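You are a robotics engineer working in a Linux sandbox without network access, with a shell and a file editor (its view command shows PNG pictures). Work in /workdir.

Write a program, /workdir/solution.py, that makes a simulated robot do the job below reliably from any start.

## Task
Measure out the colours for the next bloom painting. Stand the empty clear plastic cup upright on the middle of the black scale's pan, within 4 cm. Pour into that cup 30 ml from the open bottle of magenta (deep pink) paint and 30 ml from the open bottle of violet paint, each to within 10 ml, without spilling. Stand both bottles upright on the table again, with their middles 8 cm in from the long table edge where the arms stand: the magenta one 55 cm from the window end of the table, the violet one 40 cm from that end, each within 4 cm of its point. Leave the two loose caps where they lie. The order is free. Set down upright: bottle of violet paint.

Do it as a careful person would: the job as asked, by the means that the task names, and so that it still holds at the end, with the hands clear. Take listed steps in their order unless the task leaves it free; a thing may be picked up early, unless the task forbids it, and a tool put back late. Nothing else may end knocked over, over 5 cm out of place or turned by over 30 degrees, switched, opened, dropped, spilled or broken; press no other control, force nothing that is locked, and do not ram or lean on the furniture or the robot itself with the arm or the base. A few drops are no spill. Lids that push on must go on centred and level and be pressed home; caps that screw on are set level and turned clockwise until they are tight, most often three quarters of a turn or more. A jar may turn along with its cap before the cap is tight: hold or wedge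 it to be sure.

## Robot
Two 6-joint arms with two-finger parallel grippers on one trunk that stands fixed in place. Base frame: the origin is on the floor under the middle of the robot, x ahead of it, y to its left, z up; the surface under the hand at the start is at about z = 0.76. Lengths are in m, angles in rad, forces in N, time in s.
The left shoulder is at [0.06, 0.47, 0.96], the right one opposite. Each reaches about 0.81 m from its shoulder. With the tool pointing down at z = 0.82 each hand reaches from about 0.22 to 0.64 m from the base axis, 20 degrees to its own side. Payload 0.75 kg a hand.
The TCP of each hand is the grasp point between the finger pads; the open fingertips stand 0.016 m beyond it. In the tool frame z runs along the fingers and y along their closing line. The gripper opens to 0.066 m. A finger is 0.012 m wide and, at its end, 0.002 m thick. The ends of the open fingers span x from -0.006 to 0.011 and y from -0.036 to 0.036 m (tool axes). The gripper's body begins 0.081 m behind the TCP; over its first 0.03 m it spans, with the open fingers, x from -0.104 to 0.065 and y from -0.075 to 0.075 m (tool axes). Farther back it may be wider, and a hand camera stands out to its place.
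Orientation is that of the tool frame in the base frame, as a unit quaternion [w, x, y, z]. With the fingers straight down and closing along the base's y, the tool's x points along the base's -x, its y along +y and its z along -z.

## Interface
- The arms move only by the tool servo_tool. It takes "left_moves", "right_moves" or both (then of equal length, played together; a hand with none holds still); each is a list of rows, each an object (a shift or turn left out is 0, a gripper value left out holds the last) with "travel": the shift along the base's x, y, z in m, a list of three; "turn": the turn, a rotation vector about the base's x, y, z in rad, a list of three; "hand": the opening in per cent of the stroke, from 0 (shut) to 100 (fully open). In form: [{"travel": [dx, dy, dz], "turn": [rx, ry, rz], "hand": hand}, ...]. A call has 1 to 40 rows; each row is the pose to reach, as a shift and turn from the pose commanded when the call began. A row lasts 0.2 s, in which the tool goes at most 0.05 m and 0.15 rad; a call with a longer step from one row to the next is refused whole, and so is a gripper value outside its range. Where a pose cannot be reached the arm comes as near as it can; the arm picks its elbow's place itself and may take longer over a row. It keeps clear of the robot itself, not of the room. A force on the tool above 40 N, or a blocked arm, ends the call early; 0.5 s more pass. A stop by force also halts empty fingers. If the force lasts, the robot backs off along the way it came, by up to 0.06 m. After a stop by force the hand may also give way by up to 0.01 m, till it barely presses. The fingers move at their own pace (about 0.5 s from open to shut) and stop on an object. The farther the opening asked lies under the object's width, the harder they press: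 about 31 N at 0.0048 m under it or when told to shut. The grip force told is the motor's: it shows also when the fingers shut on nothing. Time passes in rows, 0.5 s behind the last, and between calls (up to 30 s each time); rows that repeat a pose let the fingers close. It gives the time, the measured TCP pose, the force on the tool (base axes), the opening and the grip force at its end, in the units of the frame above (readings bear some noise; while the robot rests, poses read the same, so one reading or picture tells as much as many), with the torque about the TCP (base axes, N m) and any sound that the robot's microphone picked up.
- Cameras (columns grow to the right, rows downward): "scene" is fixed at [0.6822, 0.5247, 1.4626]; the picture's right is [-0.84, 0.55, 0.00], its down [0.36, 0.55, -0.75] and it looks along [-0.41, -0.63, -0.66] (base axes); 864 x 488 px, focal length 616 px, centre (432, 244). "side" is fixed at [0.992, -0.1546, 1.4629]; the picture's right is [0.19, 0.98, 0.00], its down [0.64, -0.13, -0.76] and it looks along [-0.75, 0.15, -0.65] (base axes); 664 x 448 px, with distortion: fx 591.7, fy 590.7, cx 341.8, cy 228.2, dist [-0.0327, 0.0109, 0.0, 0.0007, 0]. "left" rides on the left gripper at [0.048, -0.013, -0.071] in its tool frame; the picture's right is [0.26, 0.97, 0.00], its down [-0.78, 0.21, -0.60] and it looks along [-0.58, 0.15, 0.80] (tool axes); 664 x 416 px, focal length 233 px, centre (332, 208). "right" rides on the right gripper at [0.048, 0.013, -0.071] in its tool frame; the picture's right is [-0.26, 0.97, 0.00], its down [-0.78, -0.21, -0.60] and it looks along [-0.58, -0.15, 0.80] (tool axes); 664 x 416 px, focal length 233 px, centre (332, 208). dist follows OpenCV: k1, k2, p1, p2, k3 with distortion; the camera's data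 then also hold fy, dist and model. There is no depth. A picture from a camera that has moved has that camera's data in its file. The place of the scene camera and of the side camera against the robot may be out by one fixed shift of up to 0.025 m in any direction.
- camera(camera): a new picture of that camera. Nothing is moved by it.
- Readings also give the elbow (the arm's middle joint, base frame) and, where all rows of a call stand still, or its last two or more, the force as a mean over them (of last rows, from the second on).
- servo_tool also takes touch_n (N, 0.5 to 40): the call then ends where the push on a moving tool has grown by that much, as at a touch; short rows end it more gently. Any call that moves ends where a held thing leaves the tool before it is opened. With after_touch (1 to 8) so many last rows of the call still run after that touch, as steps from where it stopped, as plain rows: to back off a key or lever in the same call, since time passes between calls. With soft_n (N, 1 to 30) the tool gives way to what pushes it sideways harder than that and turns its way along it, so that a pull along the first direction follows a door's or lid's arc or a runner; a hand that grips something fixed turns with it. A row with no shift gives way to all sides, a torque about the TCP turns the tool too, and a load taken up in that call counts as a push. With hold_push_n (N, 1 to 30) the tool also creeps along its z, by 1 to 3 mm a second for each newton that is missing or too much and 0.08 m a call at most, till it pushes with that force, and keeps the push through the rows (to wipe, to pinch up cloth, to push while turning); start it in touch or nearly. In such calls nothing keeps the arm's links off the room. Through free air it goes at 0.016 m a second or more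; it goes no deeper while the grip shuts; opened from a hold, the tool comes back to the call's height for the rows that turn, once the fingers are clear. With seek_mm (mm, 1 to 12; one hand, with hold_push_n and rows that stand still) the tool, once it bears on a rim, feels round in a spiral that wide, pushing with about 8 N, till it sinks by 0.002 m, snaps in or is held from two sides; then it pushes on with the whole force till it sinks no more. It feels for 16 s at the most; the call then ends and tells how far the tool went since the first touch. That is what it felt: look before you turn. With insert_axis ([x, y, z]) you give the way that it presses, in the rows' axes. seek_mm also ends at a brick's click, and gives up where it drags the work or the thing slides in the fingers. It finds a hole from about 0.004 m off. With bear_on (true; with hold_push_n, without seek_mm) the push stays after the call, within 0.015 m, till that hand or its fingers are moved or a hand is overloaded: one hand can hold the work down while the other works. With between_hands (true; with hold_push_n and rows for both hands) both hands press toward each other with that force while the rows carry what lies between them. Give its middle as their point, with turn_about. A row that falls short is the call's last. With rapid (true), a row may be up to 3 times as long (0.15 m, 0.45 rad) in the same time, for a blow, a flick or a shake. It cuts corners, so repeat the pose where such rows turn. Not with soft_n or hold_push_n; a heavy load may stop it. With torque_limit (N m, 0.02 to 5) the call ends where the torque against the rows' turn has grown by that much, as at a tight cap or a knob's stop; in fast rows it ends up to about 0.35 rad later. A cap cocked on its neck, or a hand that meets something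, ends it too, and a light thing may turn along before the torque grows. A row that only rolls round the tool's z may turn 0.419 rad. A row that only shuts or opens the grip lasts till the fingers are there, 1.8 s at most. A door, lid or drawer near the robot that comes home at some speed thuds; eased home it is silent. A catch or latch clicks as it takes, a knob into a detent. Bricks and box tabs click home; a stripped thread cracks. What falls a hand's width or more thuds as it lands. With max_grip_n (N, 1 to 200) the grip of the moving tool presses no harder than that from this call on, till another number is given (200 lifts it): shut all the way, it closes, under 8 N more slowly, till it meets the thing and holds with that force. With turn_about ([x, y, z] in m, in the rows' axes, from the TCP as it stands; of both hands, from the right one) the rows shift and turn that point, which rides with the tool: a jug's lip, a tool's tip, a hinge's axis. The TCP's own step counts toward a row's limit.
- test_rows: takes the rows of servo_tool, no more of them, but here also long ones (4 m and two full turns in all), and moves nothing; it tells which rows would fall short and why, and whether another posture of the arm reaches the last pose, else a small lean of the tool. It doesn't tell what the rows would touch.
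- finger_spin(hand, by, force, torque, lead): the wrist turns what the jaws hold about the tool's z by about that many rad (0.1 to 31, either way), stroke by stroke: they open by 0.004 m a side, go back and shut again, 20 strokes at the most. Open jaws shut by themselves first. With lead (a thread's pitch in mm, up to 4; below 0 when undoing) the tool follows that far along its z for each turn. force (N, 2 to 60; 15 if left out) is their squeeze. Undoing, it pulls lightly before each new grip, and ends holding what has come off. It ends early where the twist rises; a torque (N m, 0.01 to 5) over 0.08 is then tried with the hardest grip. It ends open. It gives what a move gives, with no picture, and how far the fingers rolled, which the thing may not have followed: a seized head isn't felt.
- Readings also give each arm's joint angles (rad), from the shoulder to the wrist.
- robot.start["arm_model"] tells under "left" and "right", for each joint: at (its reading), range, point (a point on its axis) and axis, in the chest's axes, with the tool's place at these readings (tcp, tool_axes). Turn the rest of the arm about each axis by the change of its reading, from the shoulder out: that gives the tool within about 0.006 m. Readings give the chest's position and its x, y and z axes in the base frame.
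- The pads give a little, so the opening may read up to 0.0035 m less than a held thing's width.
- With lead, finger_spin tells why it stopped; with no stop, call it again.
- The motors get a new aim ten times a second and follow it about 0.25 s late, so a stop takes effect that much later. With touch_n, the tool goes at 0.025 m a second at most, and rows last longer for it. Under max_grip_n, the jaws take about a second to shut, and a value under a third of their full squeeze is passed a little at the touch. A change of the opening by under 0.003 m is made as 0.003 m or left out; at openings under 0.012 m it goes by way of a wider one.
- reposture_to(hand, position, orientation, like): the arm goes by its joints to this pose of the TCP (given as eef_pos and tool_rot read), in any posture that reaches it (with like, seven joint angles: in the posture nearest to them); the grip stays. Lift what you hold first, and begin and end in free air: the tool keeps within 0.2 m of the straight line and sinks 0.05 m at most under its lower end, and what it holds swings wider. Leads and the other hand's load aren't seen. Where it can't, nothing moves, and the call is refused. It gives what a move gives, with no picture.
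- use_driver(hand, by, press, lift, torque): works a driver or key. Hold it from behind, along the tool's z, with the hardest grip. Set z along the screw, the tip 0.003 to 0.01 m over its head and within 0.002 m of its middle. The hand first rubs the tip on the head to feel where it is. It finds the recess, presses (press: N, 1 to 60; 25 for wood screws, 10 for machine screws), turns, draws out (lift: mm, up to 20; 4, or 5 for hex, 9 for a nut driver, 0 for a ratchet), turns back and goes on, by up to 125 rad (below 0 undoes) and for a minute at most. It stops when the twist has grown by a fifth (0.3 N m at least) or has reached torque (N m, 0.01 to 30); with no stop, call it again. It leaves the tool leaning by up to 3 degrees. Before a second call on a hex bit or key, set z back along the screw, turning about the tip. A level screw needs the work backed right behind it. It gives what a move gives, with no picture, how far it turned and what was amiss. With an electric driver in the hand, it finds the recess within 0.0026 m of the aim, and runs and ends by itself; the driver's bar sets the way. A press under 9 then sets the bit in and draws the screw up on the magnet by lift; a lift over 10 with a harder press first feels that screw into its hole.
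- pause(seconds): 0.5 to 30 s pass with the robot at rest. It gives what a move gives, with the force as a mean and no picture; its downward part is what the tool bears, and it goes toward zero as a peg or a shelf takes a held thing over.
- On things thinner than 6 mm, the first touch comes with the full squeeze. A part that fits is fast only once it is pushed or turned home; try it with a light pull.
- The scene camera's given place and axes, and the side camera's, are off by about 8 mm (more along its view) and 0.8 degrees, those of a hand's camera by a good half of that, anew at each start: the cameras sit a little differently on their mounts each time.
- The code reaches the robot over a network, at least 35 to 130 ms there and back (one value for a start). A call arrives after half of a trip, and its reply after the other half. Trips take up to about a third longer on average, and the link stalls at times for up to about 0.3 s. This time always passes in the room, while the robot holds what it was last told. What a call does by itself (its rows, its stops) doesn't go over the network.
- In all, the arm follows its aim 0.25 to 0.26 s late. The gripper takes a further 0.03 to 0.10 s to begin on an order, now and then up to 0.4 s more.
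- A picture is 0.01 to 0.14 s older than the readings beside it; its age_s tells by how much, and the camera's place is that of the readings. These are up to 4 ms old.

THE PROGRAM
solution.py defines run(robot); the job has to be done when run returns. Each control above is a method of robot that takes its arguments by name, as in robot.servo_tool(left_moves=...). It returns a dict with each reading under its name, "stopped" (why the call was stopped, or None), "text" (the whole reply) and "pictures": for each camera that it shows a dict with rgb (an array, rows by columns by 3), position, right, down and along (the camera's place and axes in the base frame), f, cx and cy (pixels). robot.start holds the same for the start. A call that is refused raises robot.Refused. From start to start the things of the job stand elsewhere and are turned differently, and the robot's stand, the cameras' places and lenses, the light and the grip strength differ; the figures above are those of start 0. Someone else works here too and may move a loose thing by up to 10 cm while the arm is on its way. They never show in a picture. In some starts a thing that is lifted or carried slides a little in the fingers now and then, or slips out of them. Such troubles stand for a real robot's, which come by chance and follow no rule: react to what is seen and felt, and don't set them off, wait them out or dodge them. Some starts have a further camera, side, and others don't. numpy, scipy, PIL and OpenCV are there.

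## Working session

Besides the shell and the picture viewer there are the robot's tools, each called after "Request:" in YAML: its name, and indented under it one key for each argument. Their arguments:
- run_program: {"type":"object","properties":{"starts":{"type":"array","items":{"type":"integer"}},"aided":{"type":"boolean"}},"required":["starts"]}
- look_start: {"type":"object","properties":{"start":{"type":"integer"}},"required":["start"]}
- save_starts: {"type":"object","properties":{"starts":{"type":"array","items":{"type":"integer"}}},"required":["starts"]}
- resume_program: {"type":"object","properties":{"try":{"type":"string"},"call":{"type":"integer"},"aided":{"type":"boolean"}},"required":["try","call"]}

Start 0 reads:
time_s: 0.0
left_eef_pos: [0.3142, 0.1642, 1.0999]
left_tool_rot: [-0.004, 0.001, 1.0, 0.005]
left_force: [-0.3, -0.3, -0.1]
left_moment: [-0.02, 0.0, 0.02]
left_opening: 0.066
left_grip_force: 0.0
left_joint angles: [0.878, 0.152, 0.0, 1.243, 0.0, 1.759, 0.874]
left_elbow: [0.1269, 0.39, 1.2471]
right_eef_pos: [0.2601, -0.1289, 1.1032]
right_tool_rot: [-0.003, 0.0, 1.0, -0.005]
right_force: [0.0, 0.6, -0.6]
right_moment: [0.0, -0.01, 0.0]
right_opening: 0.066
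right_grip_force: 0.0
right_joint angles: [1.04, 0.147, 0.0, 1.239, 0.0, 1.766, 1.038]
right_elbow: [0.1119, -0.381, 1.248]
chest position: [0.0, -0.0002, 0.96]
chest axes: [[1.0, -0.0002, 0.0], [0.0002, 1.0, 0.0], [0.0, 0.0, 1.0]]
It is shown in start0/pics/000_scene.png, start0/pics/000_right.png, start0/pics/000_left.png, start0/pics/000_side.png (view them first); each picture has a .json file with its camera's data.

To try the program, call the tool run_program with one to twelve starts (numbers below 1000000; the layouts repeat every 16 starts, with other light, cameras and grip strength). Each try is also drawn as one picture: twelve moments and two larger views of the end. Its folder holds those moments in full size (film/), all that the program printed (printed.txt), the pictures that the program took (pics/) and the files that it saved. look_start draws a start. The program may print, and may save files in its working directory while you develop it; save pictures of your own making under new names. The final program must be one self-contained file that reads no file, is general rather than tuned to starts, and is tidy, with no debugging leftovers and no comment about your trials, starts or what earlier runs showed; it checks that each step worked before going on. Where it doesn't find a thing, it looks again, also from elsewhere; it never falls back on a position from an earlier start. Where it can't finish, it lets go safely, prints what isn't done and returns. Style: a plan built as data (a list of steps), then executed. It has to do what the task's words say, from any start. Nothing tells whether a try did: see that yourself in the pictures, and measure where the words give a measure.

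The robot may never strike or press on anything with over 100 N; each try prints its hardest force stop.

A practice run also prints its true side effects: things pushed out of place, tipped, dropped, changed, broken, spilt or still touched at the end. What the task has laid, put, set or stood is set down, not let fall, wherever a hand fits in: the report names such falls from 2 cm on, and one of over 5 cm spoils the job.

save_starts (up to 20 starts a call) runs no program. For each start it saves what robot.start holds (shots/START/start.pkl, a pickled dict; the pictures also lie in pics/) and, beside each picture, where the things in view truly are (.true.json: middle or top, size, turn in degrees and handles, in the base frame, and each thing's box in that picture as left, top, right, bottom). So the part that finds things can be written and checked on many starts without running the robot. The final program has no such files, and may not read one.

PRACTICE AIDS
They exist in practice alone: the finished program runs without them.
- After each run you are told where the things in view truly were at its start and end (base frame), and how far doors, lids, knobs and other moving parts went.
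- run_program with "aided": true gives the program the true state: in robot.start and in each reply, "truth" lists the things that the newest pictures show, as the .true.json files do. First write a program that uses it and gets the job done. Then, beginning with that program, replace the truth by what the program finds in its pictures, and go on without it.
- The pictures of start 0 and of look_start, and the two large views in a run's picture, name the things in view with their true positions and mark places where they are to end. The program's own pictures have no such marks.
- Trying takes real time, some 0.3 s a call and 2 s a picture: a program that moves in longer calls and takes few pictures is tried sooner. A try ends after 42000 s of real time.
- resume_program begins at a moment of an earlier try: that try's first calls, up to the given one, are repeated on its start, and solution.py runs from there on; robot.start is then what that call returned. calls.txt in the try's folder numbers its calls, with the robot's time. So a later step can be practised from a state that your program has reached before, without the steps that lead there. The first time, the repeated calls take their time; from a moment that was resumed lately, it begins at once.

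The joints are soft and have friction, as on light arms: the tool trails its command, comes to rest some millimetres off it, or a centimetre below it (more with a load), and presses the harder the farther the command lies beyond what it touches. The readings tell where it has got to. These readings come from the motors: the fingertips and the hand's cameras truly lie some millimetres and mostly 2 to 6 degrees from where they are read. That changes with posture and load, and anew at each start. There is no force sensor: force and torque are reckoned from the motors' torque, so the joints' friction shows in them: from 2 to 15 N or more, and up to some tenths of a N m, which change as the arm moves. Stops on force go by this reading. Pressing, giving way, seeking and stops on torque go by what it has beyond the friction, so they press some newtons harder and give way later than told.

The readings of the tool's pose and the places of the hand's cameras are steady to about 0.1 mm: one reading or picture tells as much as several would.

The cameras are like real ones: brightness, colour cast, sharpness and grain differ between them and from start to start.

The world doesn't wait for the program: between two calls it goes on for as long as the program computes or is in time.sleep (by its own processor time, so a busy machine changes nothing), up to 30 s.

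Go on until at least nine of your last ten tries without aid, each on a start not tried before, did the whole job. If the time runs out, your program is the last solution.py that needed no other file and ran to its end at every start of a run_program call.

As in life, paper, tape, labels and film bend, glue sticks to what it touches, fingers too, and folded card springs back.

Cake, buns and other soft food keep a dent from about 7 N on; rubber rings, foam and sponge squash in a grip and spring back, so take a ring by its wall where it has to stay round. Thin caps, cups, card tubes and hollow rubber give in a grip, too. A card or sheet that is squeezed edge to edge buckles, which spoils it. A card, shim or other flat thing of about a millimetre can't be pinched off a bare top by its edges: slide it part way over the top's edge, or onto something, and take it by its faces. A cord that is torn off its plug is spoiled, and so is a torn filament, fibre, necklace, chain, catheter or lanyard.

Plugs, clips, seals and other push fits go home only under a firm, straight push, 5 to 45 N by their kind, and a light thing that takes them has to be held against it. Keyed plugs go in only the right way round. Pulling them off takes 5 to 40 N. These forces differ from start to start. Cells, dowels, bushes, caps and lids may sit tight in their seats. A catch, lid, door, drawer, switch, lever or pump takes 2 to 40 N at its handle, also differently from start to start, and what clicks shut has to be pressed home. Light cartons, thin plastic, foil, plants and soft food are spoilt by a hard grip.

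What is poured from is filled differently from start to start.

```bash
cd /workdir; ls -laR . | head -50; cat start0/pics/*.json; nproc; free -g; python3 -V; pip list 2>/dev/null
```

```text
.:
total 16
drwxr-xr-x  4 agent agent 4096 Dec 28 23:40 .
drwxr-xr-x 22 root  root  4096 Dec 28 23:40 ..
drwxr-xr-x  2 agent agent 4096 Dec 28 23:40 pics
drwxr-xr-x  3 agent agent 4096 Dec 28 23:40 start0

./pics:
total 8
drwxr-xr-x 2 agent agent 4096 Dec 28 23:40 .
drwxr-xr-x 4 agent agent 4096 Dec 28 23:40 ..

./start0:
total 12
drwxr-xr-x 3 agent agent 4096 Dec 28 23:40 .
drwxr-xr-x 4 agent agent 4096 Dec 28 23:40 ..
drwxr-xr-x 2 agent agent 4096 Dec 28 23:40 pics

./start0/pics:
total 1764
drwxr-xr-x 2 agent agent   4096 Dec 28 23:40 .
drwxr-xr-x 3 agent agent   4096 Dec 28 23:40 ..
-rw-r--r-- 1 agent agent    198 Jan  1  1970 000_left.json
-rw-r--r-- 1 agent agent 396691 Jan  1  1970 000_left.png
-rw-r--r-- 1 agent agent    200 Jan  1  1970 000_right.json
-rw-r--r-- 1 agent agent 385647 Jan  1  1970 000_right.png
-rw-r--r-- 1 agent agent    198 Jan  1  1970 000_scene.json
-rw-r--r-- 1 agent agent 562002 Jan  1  1970 000_scene.png
-rw-r--r-- 1 agent agent    272 Jan  1  1970 000_side.json
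-rw-r--r-- 1 agent agent 430029 Jan  1  1970 000_side.png
{"position": [0.2658, 0.1509, 1.1707], "right": [-0.2535, 0.9673, 0.0106], "down": [0.7813, 0.1981, 0.5919], "along": [0.5705, 0.1583, -0.8059], "f": 233.3, "cx": 332.0, "cy": 208.0, "age_s": 0.025}{"position": [0.2118, -0.1155, 1.1738], "right": [0.2564, 0.9665, -0.0119], "down": [0.7789, -0.1993, 0.5946], "along": [0.5724, -0.1616, -0.8039], "f": 233.3, "cx": 332.0, "cy": 208.0, "age_s": 0.04}{"position": [0.6822, 0.5247, 1.4626], "right": [-0.8359, 0.5489, 0.0], "down": [0.3611, 0.5498, -0.7532], "along": [-0.4135, -0.6296, -0.6578], "f": 615.6, "cx": 432.0, "cy": 244.0, "age_s": 0.044}{"position": [0.992, -0.1546, 1.4629], "right": [0.1931, 0.9812, 0.0], "down": [0.6357, -0.1251, -0.7617], "along": [-0.7474, 0.1471, -0.6479], "f": 591.7, "cx": 341.8, "cy": 228.2, "fy": 590.7, "dist": [-0.0327, 0.0109, 0.0, 0.0007, 0], "model": "radial", "age_s": 0.032}2
               total        used        free      shared  buff/cache   available
Mem:               3           0           3           0           0           3
Swap:              0           0           0
Python 3.13.15
```

View /workdir/start0/pics/000_scene.png

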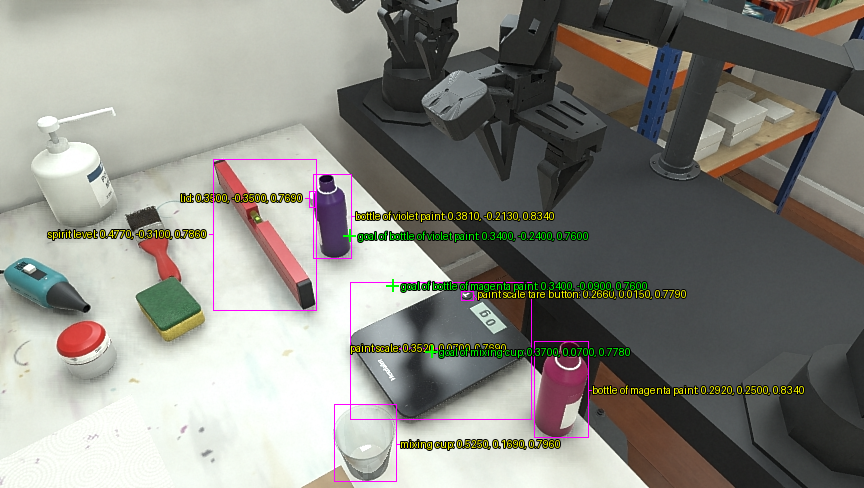

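View /workdir/start0/pics/000_side.png

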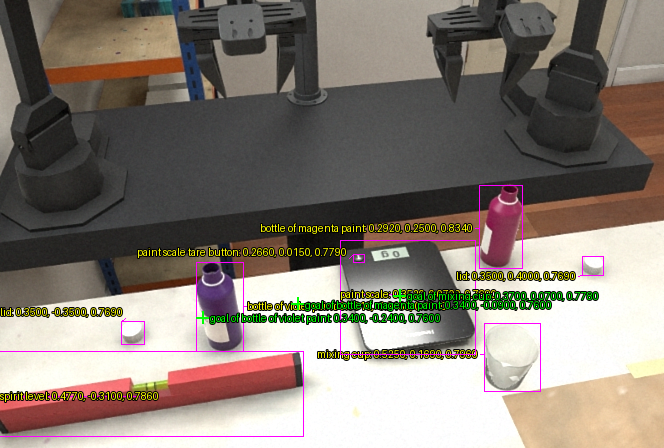

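View /workdir/start0/pics/000_left.png

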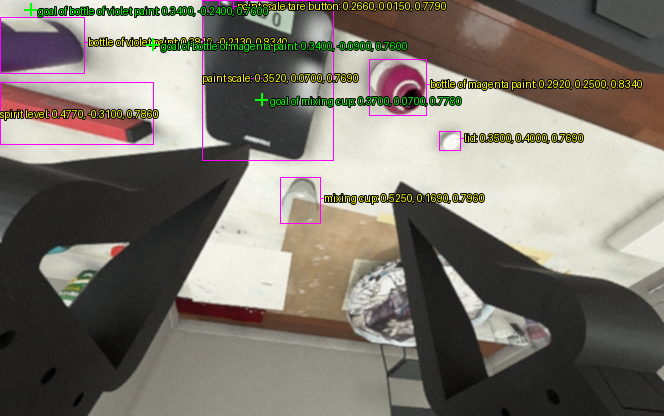

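View /workdir/start0/pics/000_right.png

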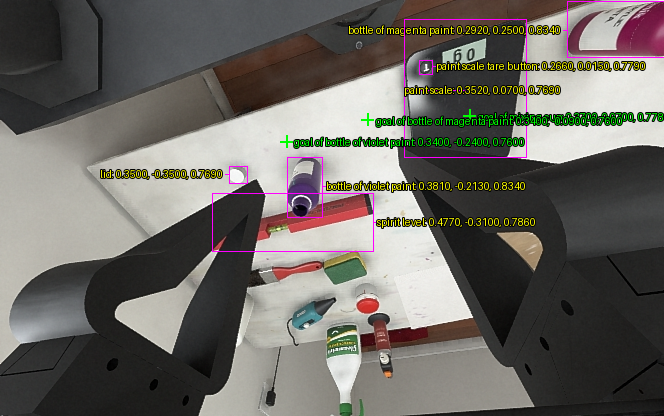

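Request:
save_starts:
  starts: [0,1,2,3,4,5,6,7,8,9,10,11,12,13,14,15,16,17,18,19]

```text
shots/0: start.pkl, pics/000_scene.true.json, pics/000_right.true.json, pics/000_left.true.json, pics/000_side.true.json
shots/1: start.pkl, pics/000_scene.true.json, pics/000_right.true.json, pics/000_left.true.json, pics/000_side.true.json
shots/2: start.pkl, pics/000_scene.true.json, pics/000_right.true.json, pics/000_left.true.json, pics/000_side.true.json
shots/3: start.pkl, pics/000_scene.true.json, pics/000_right.true.json, pics/000_left.true.json, pics/000_side.true.json
shots/4: start.pkl, pics/000_scene.true.json, pics/000_right.true.json, pics/000_left.true.json, pics/000_side.true.json
shots/5: start.pkl, pics/000_scene.true.json, pics/000_right.true.json, pics/000_left.true.json, pics/000_side.true.json
shots/6: start.pkl, pics/000_scene.true.json, pics/000_right.true.json, pics/000_left.true.json, pics/000_side.true.json
shots/7: start.pkl, pics/000_scene.true.json, pics/000_right.true.json, pics/000_left.true.json, pics/000_side.true.json
shots/8: start.pkl, pics/000_scene.true.json, pics/000_right.true.json, pics/000_left.true.json, pics/000_side.true.json
shots/9: start.pkl, pics/000_scene.true.json, pics/000_right.true.json, pics/000_left.true.json, pics/000_side.true.json
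shots/10: start.pkl, pics/000_scene.true.json, pics/000_right.true.json, pics/000_left.true.json, pics/000_side.true.json
shots/11: start.pkl, pics/000_scene.true.json, pics/000_right.true.json, pics/000_left.true.json, pics/000_side.true.json
shots/12: start.pkl, pics/000_scene.true.json, pics/000_right.true.json, pics/000_left.true.json, pics/000_side.true.json
shots/13: start.pkl, pics/000_scene.true.json, pics/000_right.true.json, pics/000_left.true.json, pics/000_side.true.json
shots/14: start.pkl, pics/000_scene.true.json, pics/000_right.true.json, pics/000_left.true.json, pics/000_side.true.json
shots/15: start.pkl, pics/000_scene.true.json, pics/000_right.true.json, pics/000_left.true.json, pics/000_side.true.json
shots/16: start.pkl, pics/000_scene.true.json, pics/000_right.true.json, pics/000_left.true.json, pics/000_side.true.json
shots/17: start.pkl, pics/000_scene.true.json, pics/000_right.true.json, pics/000_left.true.json, pics/000_side.true.json
shots/18: start.pkl, pics/000_scene.true.json, pics/000_right.true.json, pics/000_left.true.json, pics/000_side.true.json
shots/19: start.pkl, pics/000_scene.true.json, pics/000_right.true.json, pics/000_left.true.json, pics/000_side.true.json
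```

```bash
cd /workdir; ls shots/0 shots/0/pics; cat shots/0/pics/000_scene.true.json; echo; cat shots/0/pics/000_side.true.json; python3 -c "
import pickle,numpy as np
s=pickle.load(open('shots/0/start.pkl','rb'))
for k,v in s.items():
    if k=='pictures':
        for c,p in v.items(): print(c,{a:(b if a!='rgb' else b.shape) for a,b in p.items()})
    else: print(k,repr(v))
import cv2,scipy;print(cv2.__version__,scipy.__version__,np.__version__)
"; python3 -c "import matplotlib"; python3 -c "import sklearn"; python3 -c "import torch"; python3 -c "import numba"; which gcc
```

```text
shots/0:
pics
start.pkl

shots/0/pics:
000_left.json
000_left.png
000_left.true.json
000_right.json
000_right.png
000_right.true.json
000_scene.json
000_scene.png
000_scene.true.json
000_side.json
000_side.png
000_side.true.json
{"time_s": 0.0, "things": [{"name": "mixing cup", "centre": [0.525, 0.169, 0.796], "size": [0.073, 0.071, 0.071], "yaw": 78.0, "tilt": 0, "foot_top_z": [0.76, 0.831], "box": [334, 404, 396, 481]}, {"name": "paint scale pan", "top": [0.37, 0.07, 0.778], "size": [0.146, 0.14], "yaw": -90.0}, {"name": "bottle of magenta paint", "centre": [0.292, 0.25, 0.834], "size": [0.052, 0.052, 0.148], "yaw": -90.0, "tilt": 0, "foot_top_z": [0.76, 0.908], "box": [534, 341, 588, 437]}, {"name": "front of the table", "top": [0.39, -0.17, 0.76], "size": [0.4, 0.2], "yaw": -90.0}, {"name": "bottle of violet paint", "centre": [0.381, -0.213, 0.834], "size": [0.052, 0.052, 0.148], "yaw": -14.0, "tilt": 0, "foot_top_z": [0.76, 0.908], "box": [313, 174, 351, 258]}, {"name": "paint scale", "centre": [0.352, 0.07, 0.769], "size": [0.17, 0.22, 0.018], "yaw": -90.0, "tilt": 0, "foot_top_z": [0.76, 0.778], "box": [350, 282, 531, 419]}, {"name": "paint scale tare button", "centre": [0.266, 0.015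, 0.779], "handles": [[0.266, 0.015, 0.781]], "moves": "slides", "axis": [0.0, 0.0, -1.0], "now": -0.0, "shut_open": [0.0, 0.002], "box": [461, 291, 473, 300]}, {"name": "lid", "centre": [0.35, 0.4, 0.769], "size": [0.03, 0.03, 0.018], "yaw": -90.0, "tilt": 0, "foot_top_z": [0.76, 0.778]}, {"name": "lid", "centre": [0.35, -0.35, 0.769], "size": [0.03, 0.03, 0.018], "yaw": -90.0, "tilt": 0, "foot_top_z": [0.76, 0.778], "box": [309, 191, 315, 207]}, {"name": "spirit level", "centre": [0.477, -0.31, 0.786], "size": [0.4, 0.022, 0.052], "yaw": -90.0, "tilt": 0, "foot_top_z": [0.76, 0.812], "box": [213, 159, 316, 310]}]}
{"time_s": 0.0, "things": [{"name": "mixing cup", "centre": [0.525, 0.169, 0.796], "size": [0.073, 0.071, 0.071], "yaw": 78.0, "tilt": 0, "foot_top_z": [0.76, 0.831], "box": [484, 323, 540, 391]}, {"name": "paint scale pan", "top": [0.37, 0.07, 0.778], "size": [0.146, 0.14], "yaw": -90.0}, {"name": "bottle of magenta paint", "centre": [0.292, 0.25, 0.834], "size": [0.052, 0.052, 0.148], "yaw": -90.0, "tilt": 0, "foot_top_z": [0.76, 0.908], "box": [479, 185, 522, 268]}, {"name": "front of the table", "top": [0.39, -0.17, 0.76], "size": [0.4, 0.2], "yaw": -90.0}, {"name": "bottle of violet paint", "centre": [0.381, -0.213, 0.834], "size": [0.052, 0.052, 0.148], "yaw": -14.0, "tilt": 0, "foot_top_z": [0.76, 0.908], "box": [196, 262, 243, 351]}, {"name": "paint scale", "centre": [0.352, 0.07, 0.769], "size": [0.17, 0.22, 0.018], "yaw": -90.0, "tilt": 0, "foot_top_z": [0.76, 0.778], "box": [340, 240, 475, 354]}, {"name": "paint scale tare button", "centre": [0.266, 0.015, 0.779], "handles": [[0.266, 0.015, 0.781]], "moves": "slides", "axis": [0.0, 0.0, -1.0], "now": -0.0, "shut_open": [0.0, 0.002], "box": [353, 254, 364, 262]}, {"name": "lid", "centre": [0.35, 0.4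, 0.769], "size": [0.03, 0.03, 0.018], "yaw": -90.0, "tilt": 0, "foot_top_z": [0.76, 0.778], "box": [582, 256, 603, 275]}, {"name": "lid", "centre": [0.35, -0.35, 0.769], "size": [0.03, 0.03, 0.018], "yaw": -90.0, "tilt": 0, "foot_top_z": [0.76, 0.778], "box": [121, 321, 144, 344]}, {"name": "spirit level", "centre": [0.477, -0.31, 0.786], "size": [0.4, 0.022, 0.052], "yaw": -90.0, "tilt": 0, "foot_top_z": [0.76, 0.812], "box": [-3, 351, 303, 436]}]}stopped None
text 'time_s: 0.0\nleft_eef_pos: [0.3142, 0.1642, 1.0999]\nleft_tool_rot: [-0.004, 0.001, 1.0, 0.005]\nleft_force: [-0.3, -0.3, -0.1]\nleft_moment: [-0.02, 0.0, 0.02]\nleft_opening: 0.066\nleft_grip_force: 0.0\nleft_joint angles: [0.878, 0.152, 0.0, 1.243, 0.0, 1.759, 0.874]\nleft_elbow: [0.1269, 0.39, 1.2471]\nright_eef_pos: [0.2601, -0.1289, 1.1032]\nright_tool_rot: [-0.003, 0.0, 1.0, -0.005]\nright_force: [0.0, 0.6, -0.6]\nright_moment: [0.0, -0.01, 0.0]\nright_opening: 0.066\nright_grip_force: 0.0\nright_joint angles: [1.04, 0.147, 0.0, 1.239, 0.0, 1.766, 1.038]\nright_elbow: [0.1119, -0.381, 1.248]\nchest position: [0.0, -0.0002, 0.96]\nchest axes: [[1.0, -0.0002, 0.0], [0.0002, 1.0, 0.0], [0.0, 0.0, 1.0]]'
time_s 0.0
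left_eef_pos [0.3142, 0.1642, 1.0999]
left_tool_rot [-0.004, 0.001, 1.0, 0.005]
left_force [-0.3, -0.3, -0.1]
left_moment [-0.02, 0.0, 0.02]
left_opening 0.066
left_grip_force 0.0
left_joint angles [0.878, 0.152, 0.0, 1.243, 0.0, 1.759, 0.874]
left_elbow [0.1269, 0.39, 1.2471]
right_eef_pos [0.2601, -0.1289, 1.1032]
right_tool_rot [-0.003, 0.0, 1.0, -0.005]
right_force [0.0, 0.6, -0.6]
right_moment [0.0, -0.01, 0.0]
right_opening 0.066
right_grip_force 0.0
right_joint angles [1.04, 0.147, 0.0, 1.239, 0.0, 1.766, 1.038]
right_elbow [0.1119, -0.381, 1.248]
chest position [0.0, -0.0002, 0.96]
chest axes [[1.0, -0.0002, 0.0], [0.0002, 1.0, 0.0], [0.0, 0.0, 1.0]]
scene {'position': array([0.6822, 0.5247, 1.4626]), 'right': array([-0.8359,  0.5489,  0.    ]), 'down': array([ 0.3611,  0.5498, -0.7532]), 'along': array([-0.4135, -0.6296, -0.6578]), 'f': 615.6, 'cx': 432.0, 'cy': 244.0, 'age_s': 0.044, 'rgb': (488, 864, 3)}
right {'position': array([ 0.2118, -0.1155,  1.1738]), 'right': array([ 0.2564,  0.9665, -0.0119]), 'down': array([ 0.7789, -0.1993,  0.5946]), 'along': array([ 0.5724, -0.1616, -0.8039]), 'f': 233.3, 'cx': 332.0, 'cy': 208.0, 'age_s': 0.04, 'rgb': (416, 664, 3)}
left {'position': array([0.2658, 0.1509, 1.1707]), 'right': array([-0.2535,  0.9673,  0.0106]), 'down': array([0.7813, 0.1981, 0.5919]), 'along': array([ 0.5705,  0.1583, -0.8059]), 'f': 233.3, 'cx': 332.0, 'cy': 208.0, 'age_s': 0.025, 'rgb': (416, 664, 3)}
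side {'position': array([ 0.992 , -0.1546,  1.4629]), 'right': array([0.1931, 0.9812, 0.    ]), 'down': array([ 0.6357, -0.1251, -0.7617]), 'along': array([-0.7474,  0.1471, -0.6479]), 'f': 591.7, 'cx': 341.8, 'cy': 228.2, 'fy': 590.7, 'dist': array([-0.0327,  0.0109,  0.    ,  0.0007,  0.    ]), 'model': 'radial', 'age_s': 0.032, 'rgb': (448, 664, 3)}
arm_model {'left': {'at': [0.87703, 0.15272, 0.0, 1.24337, 0.00017, 1.75859, 0.87493], 'range': [[-3.05433, 3.05433], [-1.81514, 1.22173], [0.0, 0.0], [0.03491, 3.10669], [-3.05433, 3.05433], [-1.8326, 2.19911], [-3.05433, 3.05433]], 'point': [[0.06, 0.47, -0.0481], [0.06, 0.47, 0.0], [0.06, 0.47, 0.0], [0.1268, 0.3897, 0.2875], [0.2528, 0.2382, 0.3222], [0.3157, 0.1625, 0.3396], [0.3148, 0.1636, 0.2349]], 'axis': [[0.0, 0.0, -1.0], [0.7688, 0.6394, 0.0], [0.0, 0.0, 0.0], [0.7688, 0.6394, 0.0], [-0.6297, 0.7571, -0.1739], [0.7689, 0.6394, -0.0001], [0.0084, -0.0099, 0.9999]], 'slides': [False, False, False, False, False, False, False], 'tcp': [0.3141, 0.1645, 0.1399], 'tool_axes': [[-1.0, 0.0013, 0.0076], [0.0014, 1.0, 0.0099], [-0.0076, 0.0099, -0.9999]]}, 'right': {'at': [1.04074, 0.14731, 0.0, 1.23936, 0.0, 1.76627, 1.03899], 'range': [[-3.05433, 3.05433], [-1.81514, 1.22173], [0.0, 0.0], [0.03491, 3.10669], [-3.05433, 3.05433], [-1.8326, 2.19911], [-3.05433, 3.05433]], 'point': [[0.06, -0.47, -0.048], [0.06, -0.47, 0.0], [0.06, -0.47, 0.0], [0.112, -0.3812, 0.288], [0.2115, -0.2116, 0.3247], [0.2612, -0.1268, 0.343], [0.2606, -0.1278, 0.2382]], 'axis': [[0.0, 0.0, 1.0], [-0.8628, 0.5056, 0.0], [0.0, 0.0, 0.0], [-0.8628, 0.5056, 0.0], [0.4971, 0.8481, 0.1832], [-0.8627, 0.5056, 0.0], [-0.0056, -0.0096, -0.9999]], 'slides': [False, False, False, False, False, False, False], 'tcp': [0.2601, -0.1287, 0.1432], 'tool_axes':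 [[-1.0, -0.0009, 0.0048], [-0.0009, 1.0, -0.0096], [-0.0048, -0.0096, -0.9999]]}}
4.12.0 1.16.1 2.3.5Traceback (most recent call last):
  File "<string>", line 1, in <module>
    import matplotlib
ModuleNotFoundError: No module named 'matplotlib'
Traceback (most recent call last):
  File "<string>", line 1, in <module>
    import sklearn
ModuleNotFoundError: No module named 'sklearn'
Traceback (most recent call last):
  File "<string>", line 1, in <module>
    import torch
ModuleNotFoundError: No module named 'torch'
Traceback (most recent call last):
  File "<string>", line 1, in <module>
    import numba
ModuleNotFoundError: No module named 'numba'
which: no gcc in (/usr/local/sbin:/usr/local/bin:/usr/sbin:/usr/bin:/sbin:/bin)
```

```bash
cd /workdir; mkdir -p dev; cat > dev/summ.py <<'E'
import pickle,json,glob,os,sys,numpy as np
for i in map(int,sys.argv[1:]):
    s=pickle.load(open(f'shots/{i}/start.pkl','rb'))
    th={}
    for f in glob.glob(f'shots/{i}/pics/*.true.json'):
        for t in json.load(open(f))['things']:
            n=t['name']
            if n=='lid': n+=str(t['centre'][1]>0)
            th[n]=t
    print('==',i,list(s['pictures']), 'L',s['left_eef_pos'],'R',s['right_eef_pos'],s['chest position'], 'sh',s['arm_model']['left']['point'][1])
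    for n,t in sorted(th.items()):
        if 'button' in n: continue
        print('   ',n,t.get('centre',t.get('top')),t.get('size'),t.get('yaw'))
E
python3 dev/summ.py $(seq 0 19)
cat > dev/mont.py <<'E'
import cv2,sys,numpy as np
def mont(files,cols,out,w=640,labels=None):
    ims=[]
    for k,f in enumerate(files):
        im=cv2.imread(f) if isinstance(f,str) else f
        if im is None: im=np.zeros((360,640,3),np.uint8)
        im=cv2.resize(im,(w,int(w*im.shape[0]/im.shape[1])),interpolation=cv2.INTER_AREA if im.shape[1]>w else cv2.INTER_CUBIC)
        t=labels[k] if labels else (f[-28:] if isinstance(f,str) else str(k))
        cv2.putText(im,t,(4,14),0,0.45,(0,0,0),3);cv2.putText(im,t,(4,14),0,0.45,(0,255,255),1)
        ims.append(im)
    h=max(i.shape[0] for i in ims)
    ims=[np.pad(i,((0,h-i.shape[0]),(0,0),(0,0))) for i in ims]
    while len(ims)%cols: ims.append(np.zeros_like(ims[0]))
    cv2.imwrite(out,np.vstack([np.hstack(ims[r:r+cols]) for r in range(0,len(ims),cols)]))
if __name__=='__main__':
    mont(sys.argv[4:],int(sys.argv[2]),sys.argv[1],int(sys.argv[3]))
E
python3 dev/mont.py dev/m1.png 3 640 shots/{1,2,3,4,5,6,7,8,9}/pics/000_scene.png
python3 dev/mont.py dev/m2.png 3 640 shots/{10,11,12,13,14,15,16,17,18}/pics/000_scene.png
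```

```text
== 0 ['scene', 'right', 'left', 'side'] L [0.3142, 0.1642, 1.0999] R [0.2601, -0.1289, 1.1032] [0.0, -0.0002, 0.96] sh [0.06, 0.47, 0.0]
    bottle of magenta paint [0.292, 0.25, 0.834] [0.052, 0.052, 0.148] -90.0
    bottle of violet paint [0.381, -0.213, 0.834] [0.052, 0.052, 0.148] -14.0
    front of the table [0.39, -0.17, 0.76] [0.4, 0.2] -90.0
    lidFalse [0.35, -0.35, 0.769] [0.03, 0.03, 0.018] -90.0
    lidTrue [0.35, 0.4, 0.769] [0.03, 0.03, 0.018] -90.0
    mixing cup [0.525, 0.169, 0.796] [0.073, 0.071, 0.071] 78.0
    paint scale [0.352, 0.07, 0.769] [0.17, 0.22, 0.018] -90.0
    paint scale pan [0.37, 0.07, 0.778] [0.146, 0.14] -90.0
    spirit level [0.477, -0.31, 0.786] [0.4, 0.022, 0.052] -90.0
== 1 ['scene', 'right', 'left', 'side'] L [0.3787, 0.2817, 1.0587] R [0.2835, -0.0636, 1.0811] [-0.0001, 0.0001, 0.9598] sh [0.06, 0.47, 0.0]
    bottle of magenta paint [0.42, 0.384, 0.834] [0.052, 0.052, 0.148] -99.0
    bottle of violet paint [0.446, -0.071, 0.834] [0.052, 0.052, 0.148] -151.0
    front of the table [0.39, -0.17, 0.76] [0.4, 0.2] -90.0
    lidFalse [0.35, -0.35, 0.769] [0.03, 0.03, 0.018] -90.0
    lidTrue [0.35, 0.4, 0.769] [0.03, 0.03, 0.018] -90.0
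    mixing cup [0.371, 0.276, 0.796] [0.073, 0.071, 0.071] -84.0
    paint scale [0.41, 0.109, 0.769] [0.17, 0.22, 0.018] -90.0
    paint scale pan [0.428, 0.109, 0.778] [0.146, 0.14] -90.0
    spirit level [0.535, -0.271, 0.786] [0.4, 0.022, 0.052] -90.0
== 2 ['scene', 'right', 'left', 'side'] L [0.3125, 0.1682, 1.1098] R [0.2839, -0.0596, 1.0975] [0.0002, 0.0, 0.96] sh [0.06, 0.47, 0.0]
    bottle of magenta paint [0.263, 0.259, 0.834] [0.052, 0.052, 0.148] 25.0
    bottle of violet paint [0.432, -0.181, 0.834] [0.052, 0.052, 0.148] -27.0
    front of the table [0.34, -0.17, 0.76] [0.4, 0.2] -90.0
    lidFalse [0.3, -0.35, 0.769] [0.03, 0.03, 0.018] -90.0
    lidTrue [0.3, 0.4, 0.769] [0.03, 0.03, 0.018] -90.0
    mixing cup [0.438, 0.222, 0.796] [0.073, 0.071, 0.071] -170.0
    paint scale [0.389, 0.07, 0.769] [0.17, 0.22, 0.018] -90.0
    paint scale pan [0.407, 0.07, 0.778] [0.146, 0.14] -90.0
== 3 ['scene', 'right', 'left', 'side'] L [0.2845, 0.2121, 1.1205] R [0.282, -0.0687, 1.0937] [-0.0, -0.0001, 0.96] sh [0.06, 0.47, 0.0]
    bottle of magenta paint [0.296, 0.318, 0.834] [0.052, 0.052, 0.148] -73.0
    bottle of violet paint [0.415, -0.127, 0.834] [0.052, 0.052, 0.148] 161.0
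    front of the table [0.39, -0.17, 0.76] [0.4, 0.2] -90.0
    lidFalse [0.35, -0.35, 0.769] [0.03, 0.03, 0.018] -90.0
    lidTrue [0.35, 0.4, 0.769] [0.03, 0.03, 0.018] -90.0
    mixing cup [0.416, 0.318, 0.796] [0.073, 0.071, 0.071] 83.0
    paint scale [0.41, 0.103, 0.769] [0.17, 0.22, 0.018] -90.0
    paint scale pan [0.428, 0.103, 0.778] [0.146, 0.14] -90.0
== 4 ['scene', 'right', 'left', 'side'] L [0.3063, 0.1778, 1.067] R [0.2728, -0.0984, 1.0744] [0.0, 0.0, 0.9601] sh [0.06, 0.47, 0.0]
    bottle of magenta paint [0.352, 0.333, 0.834] [0.052, 0.052, 0.148] -67.0
    bottle of violet paint [0.367, -0.23, 0.834] [0.052, 0.052, 0.148] 59.0
    front of the table [0.34, -0.17, 0.76] [0.4, 0.2] -90.0
    lidFalse [0.3, -0.35, 0.769] [0.03, 0.03, 0.018] -90.0
    lidTrue [0.3, 0.4, 0.769] [0.03, 0.03, 0.018] -90.0
    mixing cup [0.438, 0.212, 0.796] [0.073, 0.071, 0.071] 96.0
    paint scale [0.315, 0.07, 0.769] [0.17, 0.22, 0.018] -90.0
    paint scale pan [0.333, 0.07, 0.778] [0.146, 0.14] -90.0
    spirit level [0.44, -0.31, 0.786] [0.4, 0.022, 0.052] -90.0
== 5 ['scene', 'right', 'left', 'side'] L [0.3642, 0.2056, 1.0371] R [0.2749, -0.0924, 1.0707] [0.0001, -0.0, 0.9599] sh [0.06, 0.47, 0.0]
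    bottle of magenta paint [0.285, 0.171, 0.834] [0.052, 0.052, 0.148] 112.0
    bottle of violet paint [0.425, -0.163, 0.834] [0.052, 0.052, 0.148] 55.0
    front of the table [0.39, -0.17, 0.76] [0.4, 0.2] -90.0
    lidFalse [0.35, -0.35, 0.769] [0.03, 0.03, 0.018] -90.0
    lidTrue [0.35, 0.4, 0.769] [0.03, 0.03, 0.018] -90.0
    mixing cup [0.502, 0.252, 0.796] [0.073, 0.071, 0.071] -78.0
    paint scale [0.448, 0.07, 0.769] [0.17, 0.22, 0.018] -90.0
    paint scale pan [0.466, 0.07, 0.778] [0.146, 0.14] -90.0
== 6 ['scene', 'right', 'left', 'side'] L [0.3166, 0.1589, 1.0377] R [0.284, -0.0581, 1.0893] [-0.0, 0.0, 0.96] sh [0.06, 0.47, 0.0]
    bottle of magenta paint [0.302, 0.279, 0.834] [0.052, 0.052, 0.148] -96.0
    bottle of violet paint [0.468, -0.217, 0.834] [0.052, 0.052, 0.148] -86.0
    front of the table [0.39, -0.17, 0.76] [0.4, 0.2] -90.0
    lidFalse [0.35, -0.35, 0.769] [0.03, 0.03, 0.018] -90.0
    lidTrue [0.35, 0.4, 0.769] [0.03, 0.03, 0.018] -90.0
    mixing cup [0.411, 0.298, 0.796] [0.073, 0.071, 0.071] -91.0
    paint scale [0.41, 0.101, 0.769] [0.17, 0.22, 0.018] -90.0
    paint scale pan [0.428, 0.101, 0.778] [0.146, 0.14] -90.0
== 7 ['scene', 'right', 'left', 'side'] L [0.3362, 0.2505, 1.0904] R [0.2768, -0.0864, 1.0905] [-0.0, -0.0, 0.9601] sh [0.06, 0.47, 0.0]
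    bottle of magenta paint [0.445, 0.38, 0.834] [0.052, 0.052, 0.148] 115.0
    bottle of violet paint [0.413, -0.137, 0.834] [0.052, 0.052, 0.148] -178.0
    front of the table [0.39, -0.17, 0.76] [0.4, 0.2] -90.0
    lidFalse [0.35, -0.35, 0.769] [0.03, 0.03, 0.018] -90.0
    lidTrue [0.35, 0.4, 0.769] [0.03, 0.03, 0.018] -90.0
    mixing cup [0.513, 0.265, 0.796] [0.073, 0.071, 0.071] -173.0
    paint scale [0.41, 0.127, 0.769] [0.17, 0.22, 0.018] -90.0
    paint scale pan [0.428, 0.127, 0.778] [0.146, 0.14] -90.0
    spirit level [0.535, -0.253, 0.786] [0.4, 0.022, 0.052] -90.0
== 8 ['scene', 'right', 'left', 'side'] L [0.2952, 0.1965, 1.1208] R [0.3392, -0.1017, 1.0369] [-0.0002, 0.0, 0.9599] sh [0.06, 0.47, 0.0]
    bottle of magenta paint [0.289, 0.314, 0.834] [0.052, 0.052, 0.148] 158.0
    bottle of violet paint [0.455, -0.126, 0.834] [0.052, 0.052, 0.148] -8.0
    front of the table [0.39, -0.17, 0.76] [0.4, 0.2] -90.0
    lidFalse [0.35, -0.35, 0.769] [0.03, 0.03, 0.018] -90.0
    lidTrue [0.35, 0.4, 0.769] [0.03, 0.03, 0.018] -90.0
    mixing cup [0.515, 0.292, 0.796] [0.073, 0.071, 0.071] -6.0
    paint scale [0.41, 0.113, 0.769] [0.17, 0.22, 0.018] -90.0
    paint scale pan [0.428, 0.113, 0.778] [0.146, 0.14] -90.0
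    spirit level [0.535, -0.267, 0.786] [0.4, 0.022, 0.052] -90.0
    sponge [0.66, -0.21, 0.776] None None
== 9 ['scene', 'right', 'left', 'side'] L [0.3439, 0.2385, 1.0379] R [0.3396, -0.0988, 1.0354] [0.0, 0.0001, 0.96] sh [0.06, 0.47, 0.0]
    bottle of magenta paint [0.352, 0.32, 0.834] [0.052, 0.052, 0.148] 96.0
    bottle of violet paint [0.45, -0.166, 0.834] [0.052, 0.052, 0.148] 128.0
    front of the table [0.39, -0.17, 0.76] [0.4, 0.2] -90.0
    lidFalse [0.35, -0.35, 0.769] [0.03, 0.03, 0.018] -90.0
    lidTrue [0.35, 0.4, 0.769] [0.03, 0.03, 0.018] -90.0
    mixing cup [0.494, 0.313, 0.796] [0.073, 0.071, 0.071] 14.0
    paint scale [0.41, 0.11, 0.769] [0.17, 0.22, 0.018] -90.0
    paint scale pan [0.428, 0.11, 0.778] [0.146, 0.14] -90.0
    spirit level [0.535, -0.27, 0.786] [0.4, 0.022, 0.052] -90.0
    sponge [0.66, -0.21, 0.776] None None
== 10 ['scene', 'right', 'left', 'side'] L [0.2733, 0.2259, 1.1404] R [0.2822, -0.0659, 1.0667] [-0.0, -0.0002, 0.9601] sh [0.06, 0.47, 0.0]
    bottle of magenta paint [0.292, 0.341, 0.834] [0.052, 0.052, 0.148] 175.0
    bottle of violet paint [0.442, -0.101, 0.834] [0.052, 0.052, 0.148] 152.0
    front of the table [0.39, -0.17, 0.76] [0.4, 0.2] -90.0
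    lidFalse [0.35, -0.35, 0.769] [0.03, 0.03, 0.018] -90.0
    lidTrue [0.35, 0.4, 0.769] [0.03, 0.03, 0.018] -90.0
    mixing cup [0.483, 0.334, 0.796] [0.073, 0.071, 0.071] 27.0
    paint scale [0.41, 0.106, 0.769] [0.17, 0.22, 0.018] -90.0
    paint scale pan [0.428, 0.106, 0.778] [0.146, 0.14] -90.0
    spirit level [0.535, -0.274, 0.786] [0.4, 0.022, 0.052] -90.0
== 11 ['scene', 'right', 'left', 'side'] L [0.2719, 0.2276, 1.1666] R [0.3395, -0.0994, 1.036] [0.0, 0.0001, 0.96] sh [0.06, 0.47, 0.0]
    bottle of magenta paint [0.386, 0.324, 0.834] [0.052, 0.052, 0.148] 101.0
    bottle of violet paint [0.444, -0.192, 0.834] [0.052, 0.052, 0.148] -162.0
    front of the table [0.39, -0.17, 0.76] [0.4, 0.2] -90.0
    lidFalse [0.35, -0.35, 0.769] [0.03, 0.03, 0.018] -90.0
    lidTrue [0.35, 0.4, 0.769] [0.03, 0.03, 0.018] -90.0
    mixing cup [0.525, 0.343, 0.796] [0.073, 0.071, 0.071] 1.0
    paint scale [0.41, 0.114, 0.769] [0.17, 0.22, 0.018] -90.0
    paint scale pan [0.428, 0.114, 0.778] [0.146, 0.14] -90.0
    spirit level [0.535, -0.266, 0.786] [0.4, 0.022, 0.052] -90.0
    sponge [0.66, -0.21, 0.776] None None
== 12 ['scene', 'right', 'left', 'side'] L [0.3698, 0.197, 1.0378] R [0.3353, -0.1146, 1.0367] [0.0, -0.0001, 0.9597] sh [0.06, 0.47, 0.0]
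    bottle of magenta paint [0.379, 0.228, 0.834] [0.052, 0.052, 0.148] -146.0
    bottle of violet paint [0.443, -0.103, 0.834] [0.052, 0.052, 0.148] 66.0
    front of the table [0.39, -0.17, 0.76] [0.4, 0.2] -90.0
    lidFalse [0.35, -0.35, 0.769] [0.03, 0.03, 0.018] -90.0
    lidTrue [0.35, 0.4, 0.769] [0.03, 0.03, 0.018] -90.0
    mixing cup [0.484, 0.293, 0.796] [0.073, 0.071, 0.071] 99.0
    paint scale [0.445, 0.07, 0.769] [0.17, 0.22, 0.018] -90.0
    paint scale pan [0.463, 0.07, 0.778] [0.146, 0.14] -90.0
    spirit level [0.57, -0.31, 0.786] [0.4, 0.022, 0.052] -90.0
    sponge [0.66, -0.21, 0.776] None None
== 13 ['scene', 'right', 'left', 'side'] L [0.3065, 0.1774, 1.069] R [0.2858, -0.0503, 1.0857] [0.0001, -0.0001, 0.9602] sh [0.06, 0.47, 0.0]
    bottle of magenta paint [0.338, 0.257, 0.834] [0.052, 0.052, 0.148] -94.0
    bottle of violet paint [0.384, -0.167, 0.834] [0.052, 0.052, 0.148] -37.0
    front of the table [0.39, -0.17, 0.76] [0.4, 0.2] -90.0
    lidFalse [0.35, -0.35, 0.769] [0.03, 0.03, 0.018] -90.0
    lidTrue [0.35, 0.4, 0.769] [0.03, 0.03, 0.018] -90.0
    mixing cup [0.458, 0.366, 0.796] [0.073, 0.071, 0.071] -82.0
    paint scale [0.368, 0.07, 0.769] [0.17, 0.22, 0.018] -90.0
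    paint scale pan [0.386, 0.07, 0.778] [0.146, 0.14] -90.0
    spirit level [0.493, -0.31, 0.786] [0.4, 0.022, 0.052] -90.0
== 14 ['scene', 'right', 'left', 'side'] L [0.3266, 0.2626, 1.1283] R [0.282, -0.0679, 1.0841] [0.0001, 0.0001, 0.9599] sh [0.06, 0.47, 0.0]
    bottle of magenta paint [0.482, 0.271, 0.834] [0.052, 0.052, 0.148] -119.0
    bottle of violet paint [0.397, -0.176, 0.834] [0.052, 0.052, 0.148] 68.0
    front of the table [0.39, -0.17, 0.76] [0.4, 0.2] -90.0
    lidFalse [0.35, -0.35, 0.769] [0.03, 0.03, 0.018] -90.0
    lidTrue [0.35, 0.4, 0.769] [0.03, 0.03, 0.018] -90.0
    mixing cup [0.487, 0.401, 0.796] [0.073, 0.071, 0.071] -36.0
    paint scale [0.41, 0.103, 0.769] [0.17, 0.22, 0.018] -90.0
    paint scale pan [0.428, 0.103, 0.778] [0.146, 0.14] -90.0
    spirit level [0.535, -0.277, 0.786] [0.4, 0.022, 0.052] -90.0
== 15 ['scene', 'right', 'left', 'side'] L [0.3147, 0.1615, 1.0367] R [0.2865, -0.0468, 1.0792] [0.0, 0.0001, 0.9601] sh [0.06, 0.47, 0.0]
    bottle of magenta paint [0.367, 0.274, 0.834] [0.052, 0.052, 0.148] -71.0
    bottle of violet paint [0.366, -0.165, 0.834] [0.052, 0.052, 0.148] 174.0
    front of the table [0.39, -0.17, 0.76] [0.4, 0.2] -90.0
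    lidFalse [0.35, -0.35, 0.769] [0.03, 0.03, 0.018] -90.0
    lidTrue [0.35, 0.4, 0.769] [0.03, 0.03, 0.018] -90.0
    mixing cup [0.471, 0.309, 0.796] [0.073, 0.071, 0.071] 33.0
    paint scale [0.41, 0.038, 0.769] [0.17, 0.22, 0.018] -90.0
    paint scale pan [0.428, 0.038, 0.778] [0.146, 0.14] -90.0
== 16 ['scene', 'right', 'left', 'side'] L [0.3296, 0.1308, 1.0369] R [0.3204, -0.1511, 1.0377] [0.0001, 0.0001, 0.96] sh [0.06, 0.47, 0.0]
    bottle of magenta paint [0.292, 0.25, 0.834] [0.052, 0.052, 0.148] -90.0
    bottle of violet paint [0.381, -0.213, 0.834] [0.052, 0.052, 0.148] -14.0
    front of the table [0.39, -0.17, 0.76] [0.4, 0.2] -90.0
    lidFalse [0.35, -0.35, 0.769] [0.03, 0.03, 0.018] -90.0
    lidTrue [0.35, 0.4, 0.769] [0.03, 0.03, 0.018] -90.0
    mixing cup [0.525, 0.169, 0.796] [0.073, 0.071, 0.071] 78.0
    paint scale [0.352, 0.07, 0.769] [0.17, 0.22, 0.018] -90.0
    paint scale pan [0.37, 0.07, 0.778] [0.146, 0.14] -90.0
    spirit level [0.477, -0.31, 0.786] [0.4, 0.022, 0.052] -90.0
    sponge [0.66, -0.21, 0.776] None None
== 17 ['scene', 'right', 'left', 'side'] L [0.2995, 0.1889, 1.1184] R [0.2887, -0.027, 1.0354] [0.0001, -0.0001, 0.9601] sh [0.06, 0.47, 0.0]
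    bottle of magenta paint [0.42, 0.384, 0.834] [0.052, 0.052, 0.148] -99.0
    bottle of violet paint [0.446, -0.071, 0.834] [0.052, 0.052, 0.148] -151.0
    front of the table [0.39, -0.17, 0.76] [0.4, 0.2] -90.0
    lidFalse [0.35, -0.35, 0.769] [0.03, 0.03, 0.018] -90.0
    lidTrue [0.35, 0.4, 0.769] [0.03, 0.03, 0.018] -90.0
    mixing cup [0.371, 0.276, 0.796] [0.073, 0.071, 0.071] -84.0
    paint scale [0.41, 0.109, 0.769] [0.17, 0.22, 0.018] -90.0
    paint scale pan [0.428, 0.109, 0.778] [0.146, 0.14] -90.0
    spirit level [0.535, -0.271, 0.786] [0.4, 0.022, 0.052] -90.0
== 18 ['scene', 'right', 'left', 'side'] L [0.3536, 0.2237, 1.0372] R [0.3431, -0.0875, 1.0355] [-0.0, -0.0, 0.9601] sh [0.06, 0.47, 0.0]
    bottle of magenta paint [0.263, 0.259, 0.834] [0.052, 0.052, 0.148] 25.0
    bottle of violet paint [0.432, -0.181, 0.834] [0.052, 0.052, 0.148] -27.0
    front of the table [0.34, -0.17, 0.76] [0.4, 0.2] -90.0
    lidFalse [0.3, -0.35, 0.769] [0.03, 0.03, 0.018] -90.0
    lidTrue [0.3, 0.4, 0.769] [0.03, 0.03, 0.018] -90.0
    mixing cup [0.438, 0.222, 0.796] [0.073, 0.071, 0.071] -170.0
    paint scale [0.389, 0.07, 0.769] [0.17, 0.22, 0.018] -90.0
    paint scale pan [0.407, 0.07, 0.778] [0.146, 0.14] -90.0
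    spirit level [0.514, -0.31, 0.786] [0.4, 0.022, 0.052] -90.0
    sponge [0.61, -0.21, 0.776] None None
== 19 ['scene', 'right', 'left', 'side'] L [0.3984, 0.2778, 1.0373] R [0.3447, -0.0807, 1.0361] [-0.0001, 0.0001, 0.9599] sh [0.06, 0.47, 0.0]
    bottle of magenta paint [0.296, 0.318, 0.834] [0.052, 0.052, 0.148] -73.0
    bottle of violet paint [0.415, -0.127, 0.834] [0.052, 0.052, 0.148] 161.0
    front of the table [0.39, -0.17, 0.76] [0.4, 0.2] -90.0
    lidFalse [0.35, -0.35, 0.769] [0.03, 0.03, 0.018] -90.0
    lidTrue [0.35, 0.4, 0.769] [0.03, 0.03, 0.018] -90.0
    mixing cup [0.416, 0.318, 0.796] [0.073, 0.071, 0.071] 83.0
    paint scale [0.41, 0.103, 0.769] [0.17, 0.22, 0.018] -90.0
    paint scale pan [0.428, 0.103, 0.778] [0.146, 0.14] -90.0
    spirit level [0.535, -0.277, 0.786] [0.4, 0.022, 0.052] -90.0
    sponge [0.66, -0.21, 0.776] None None
```

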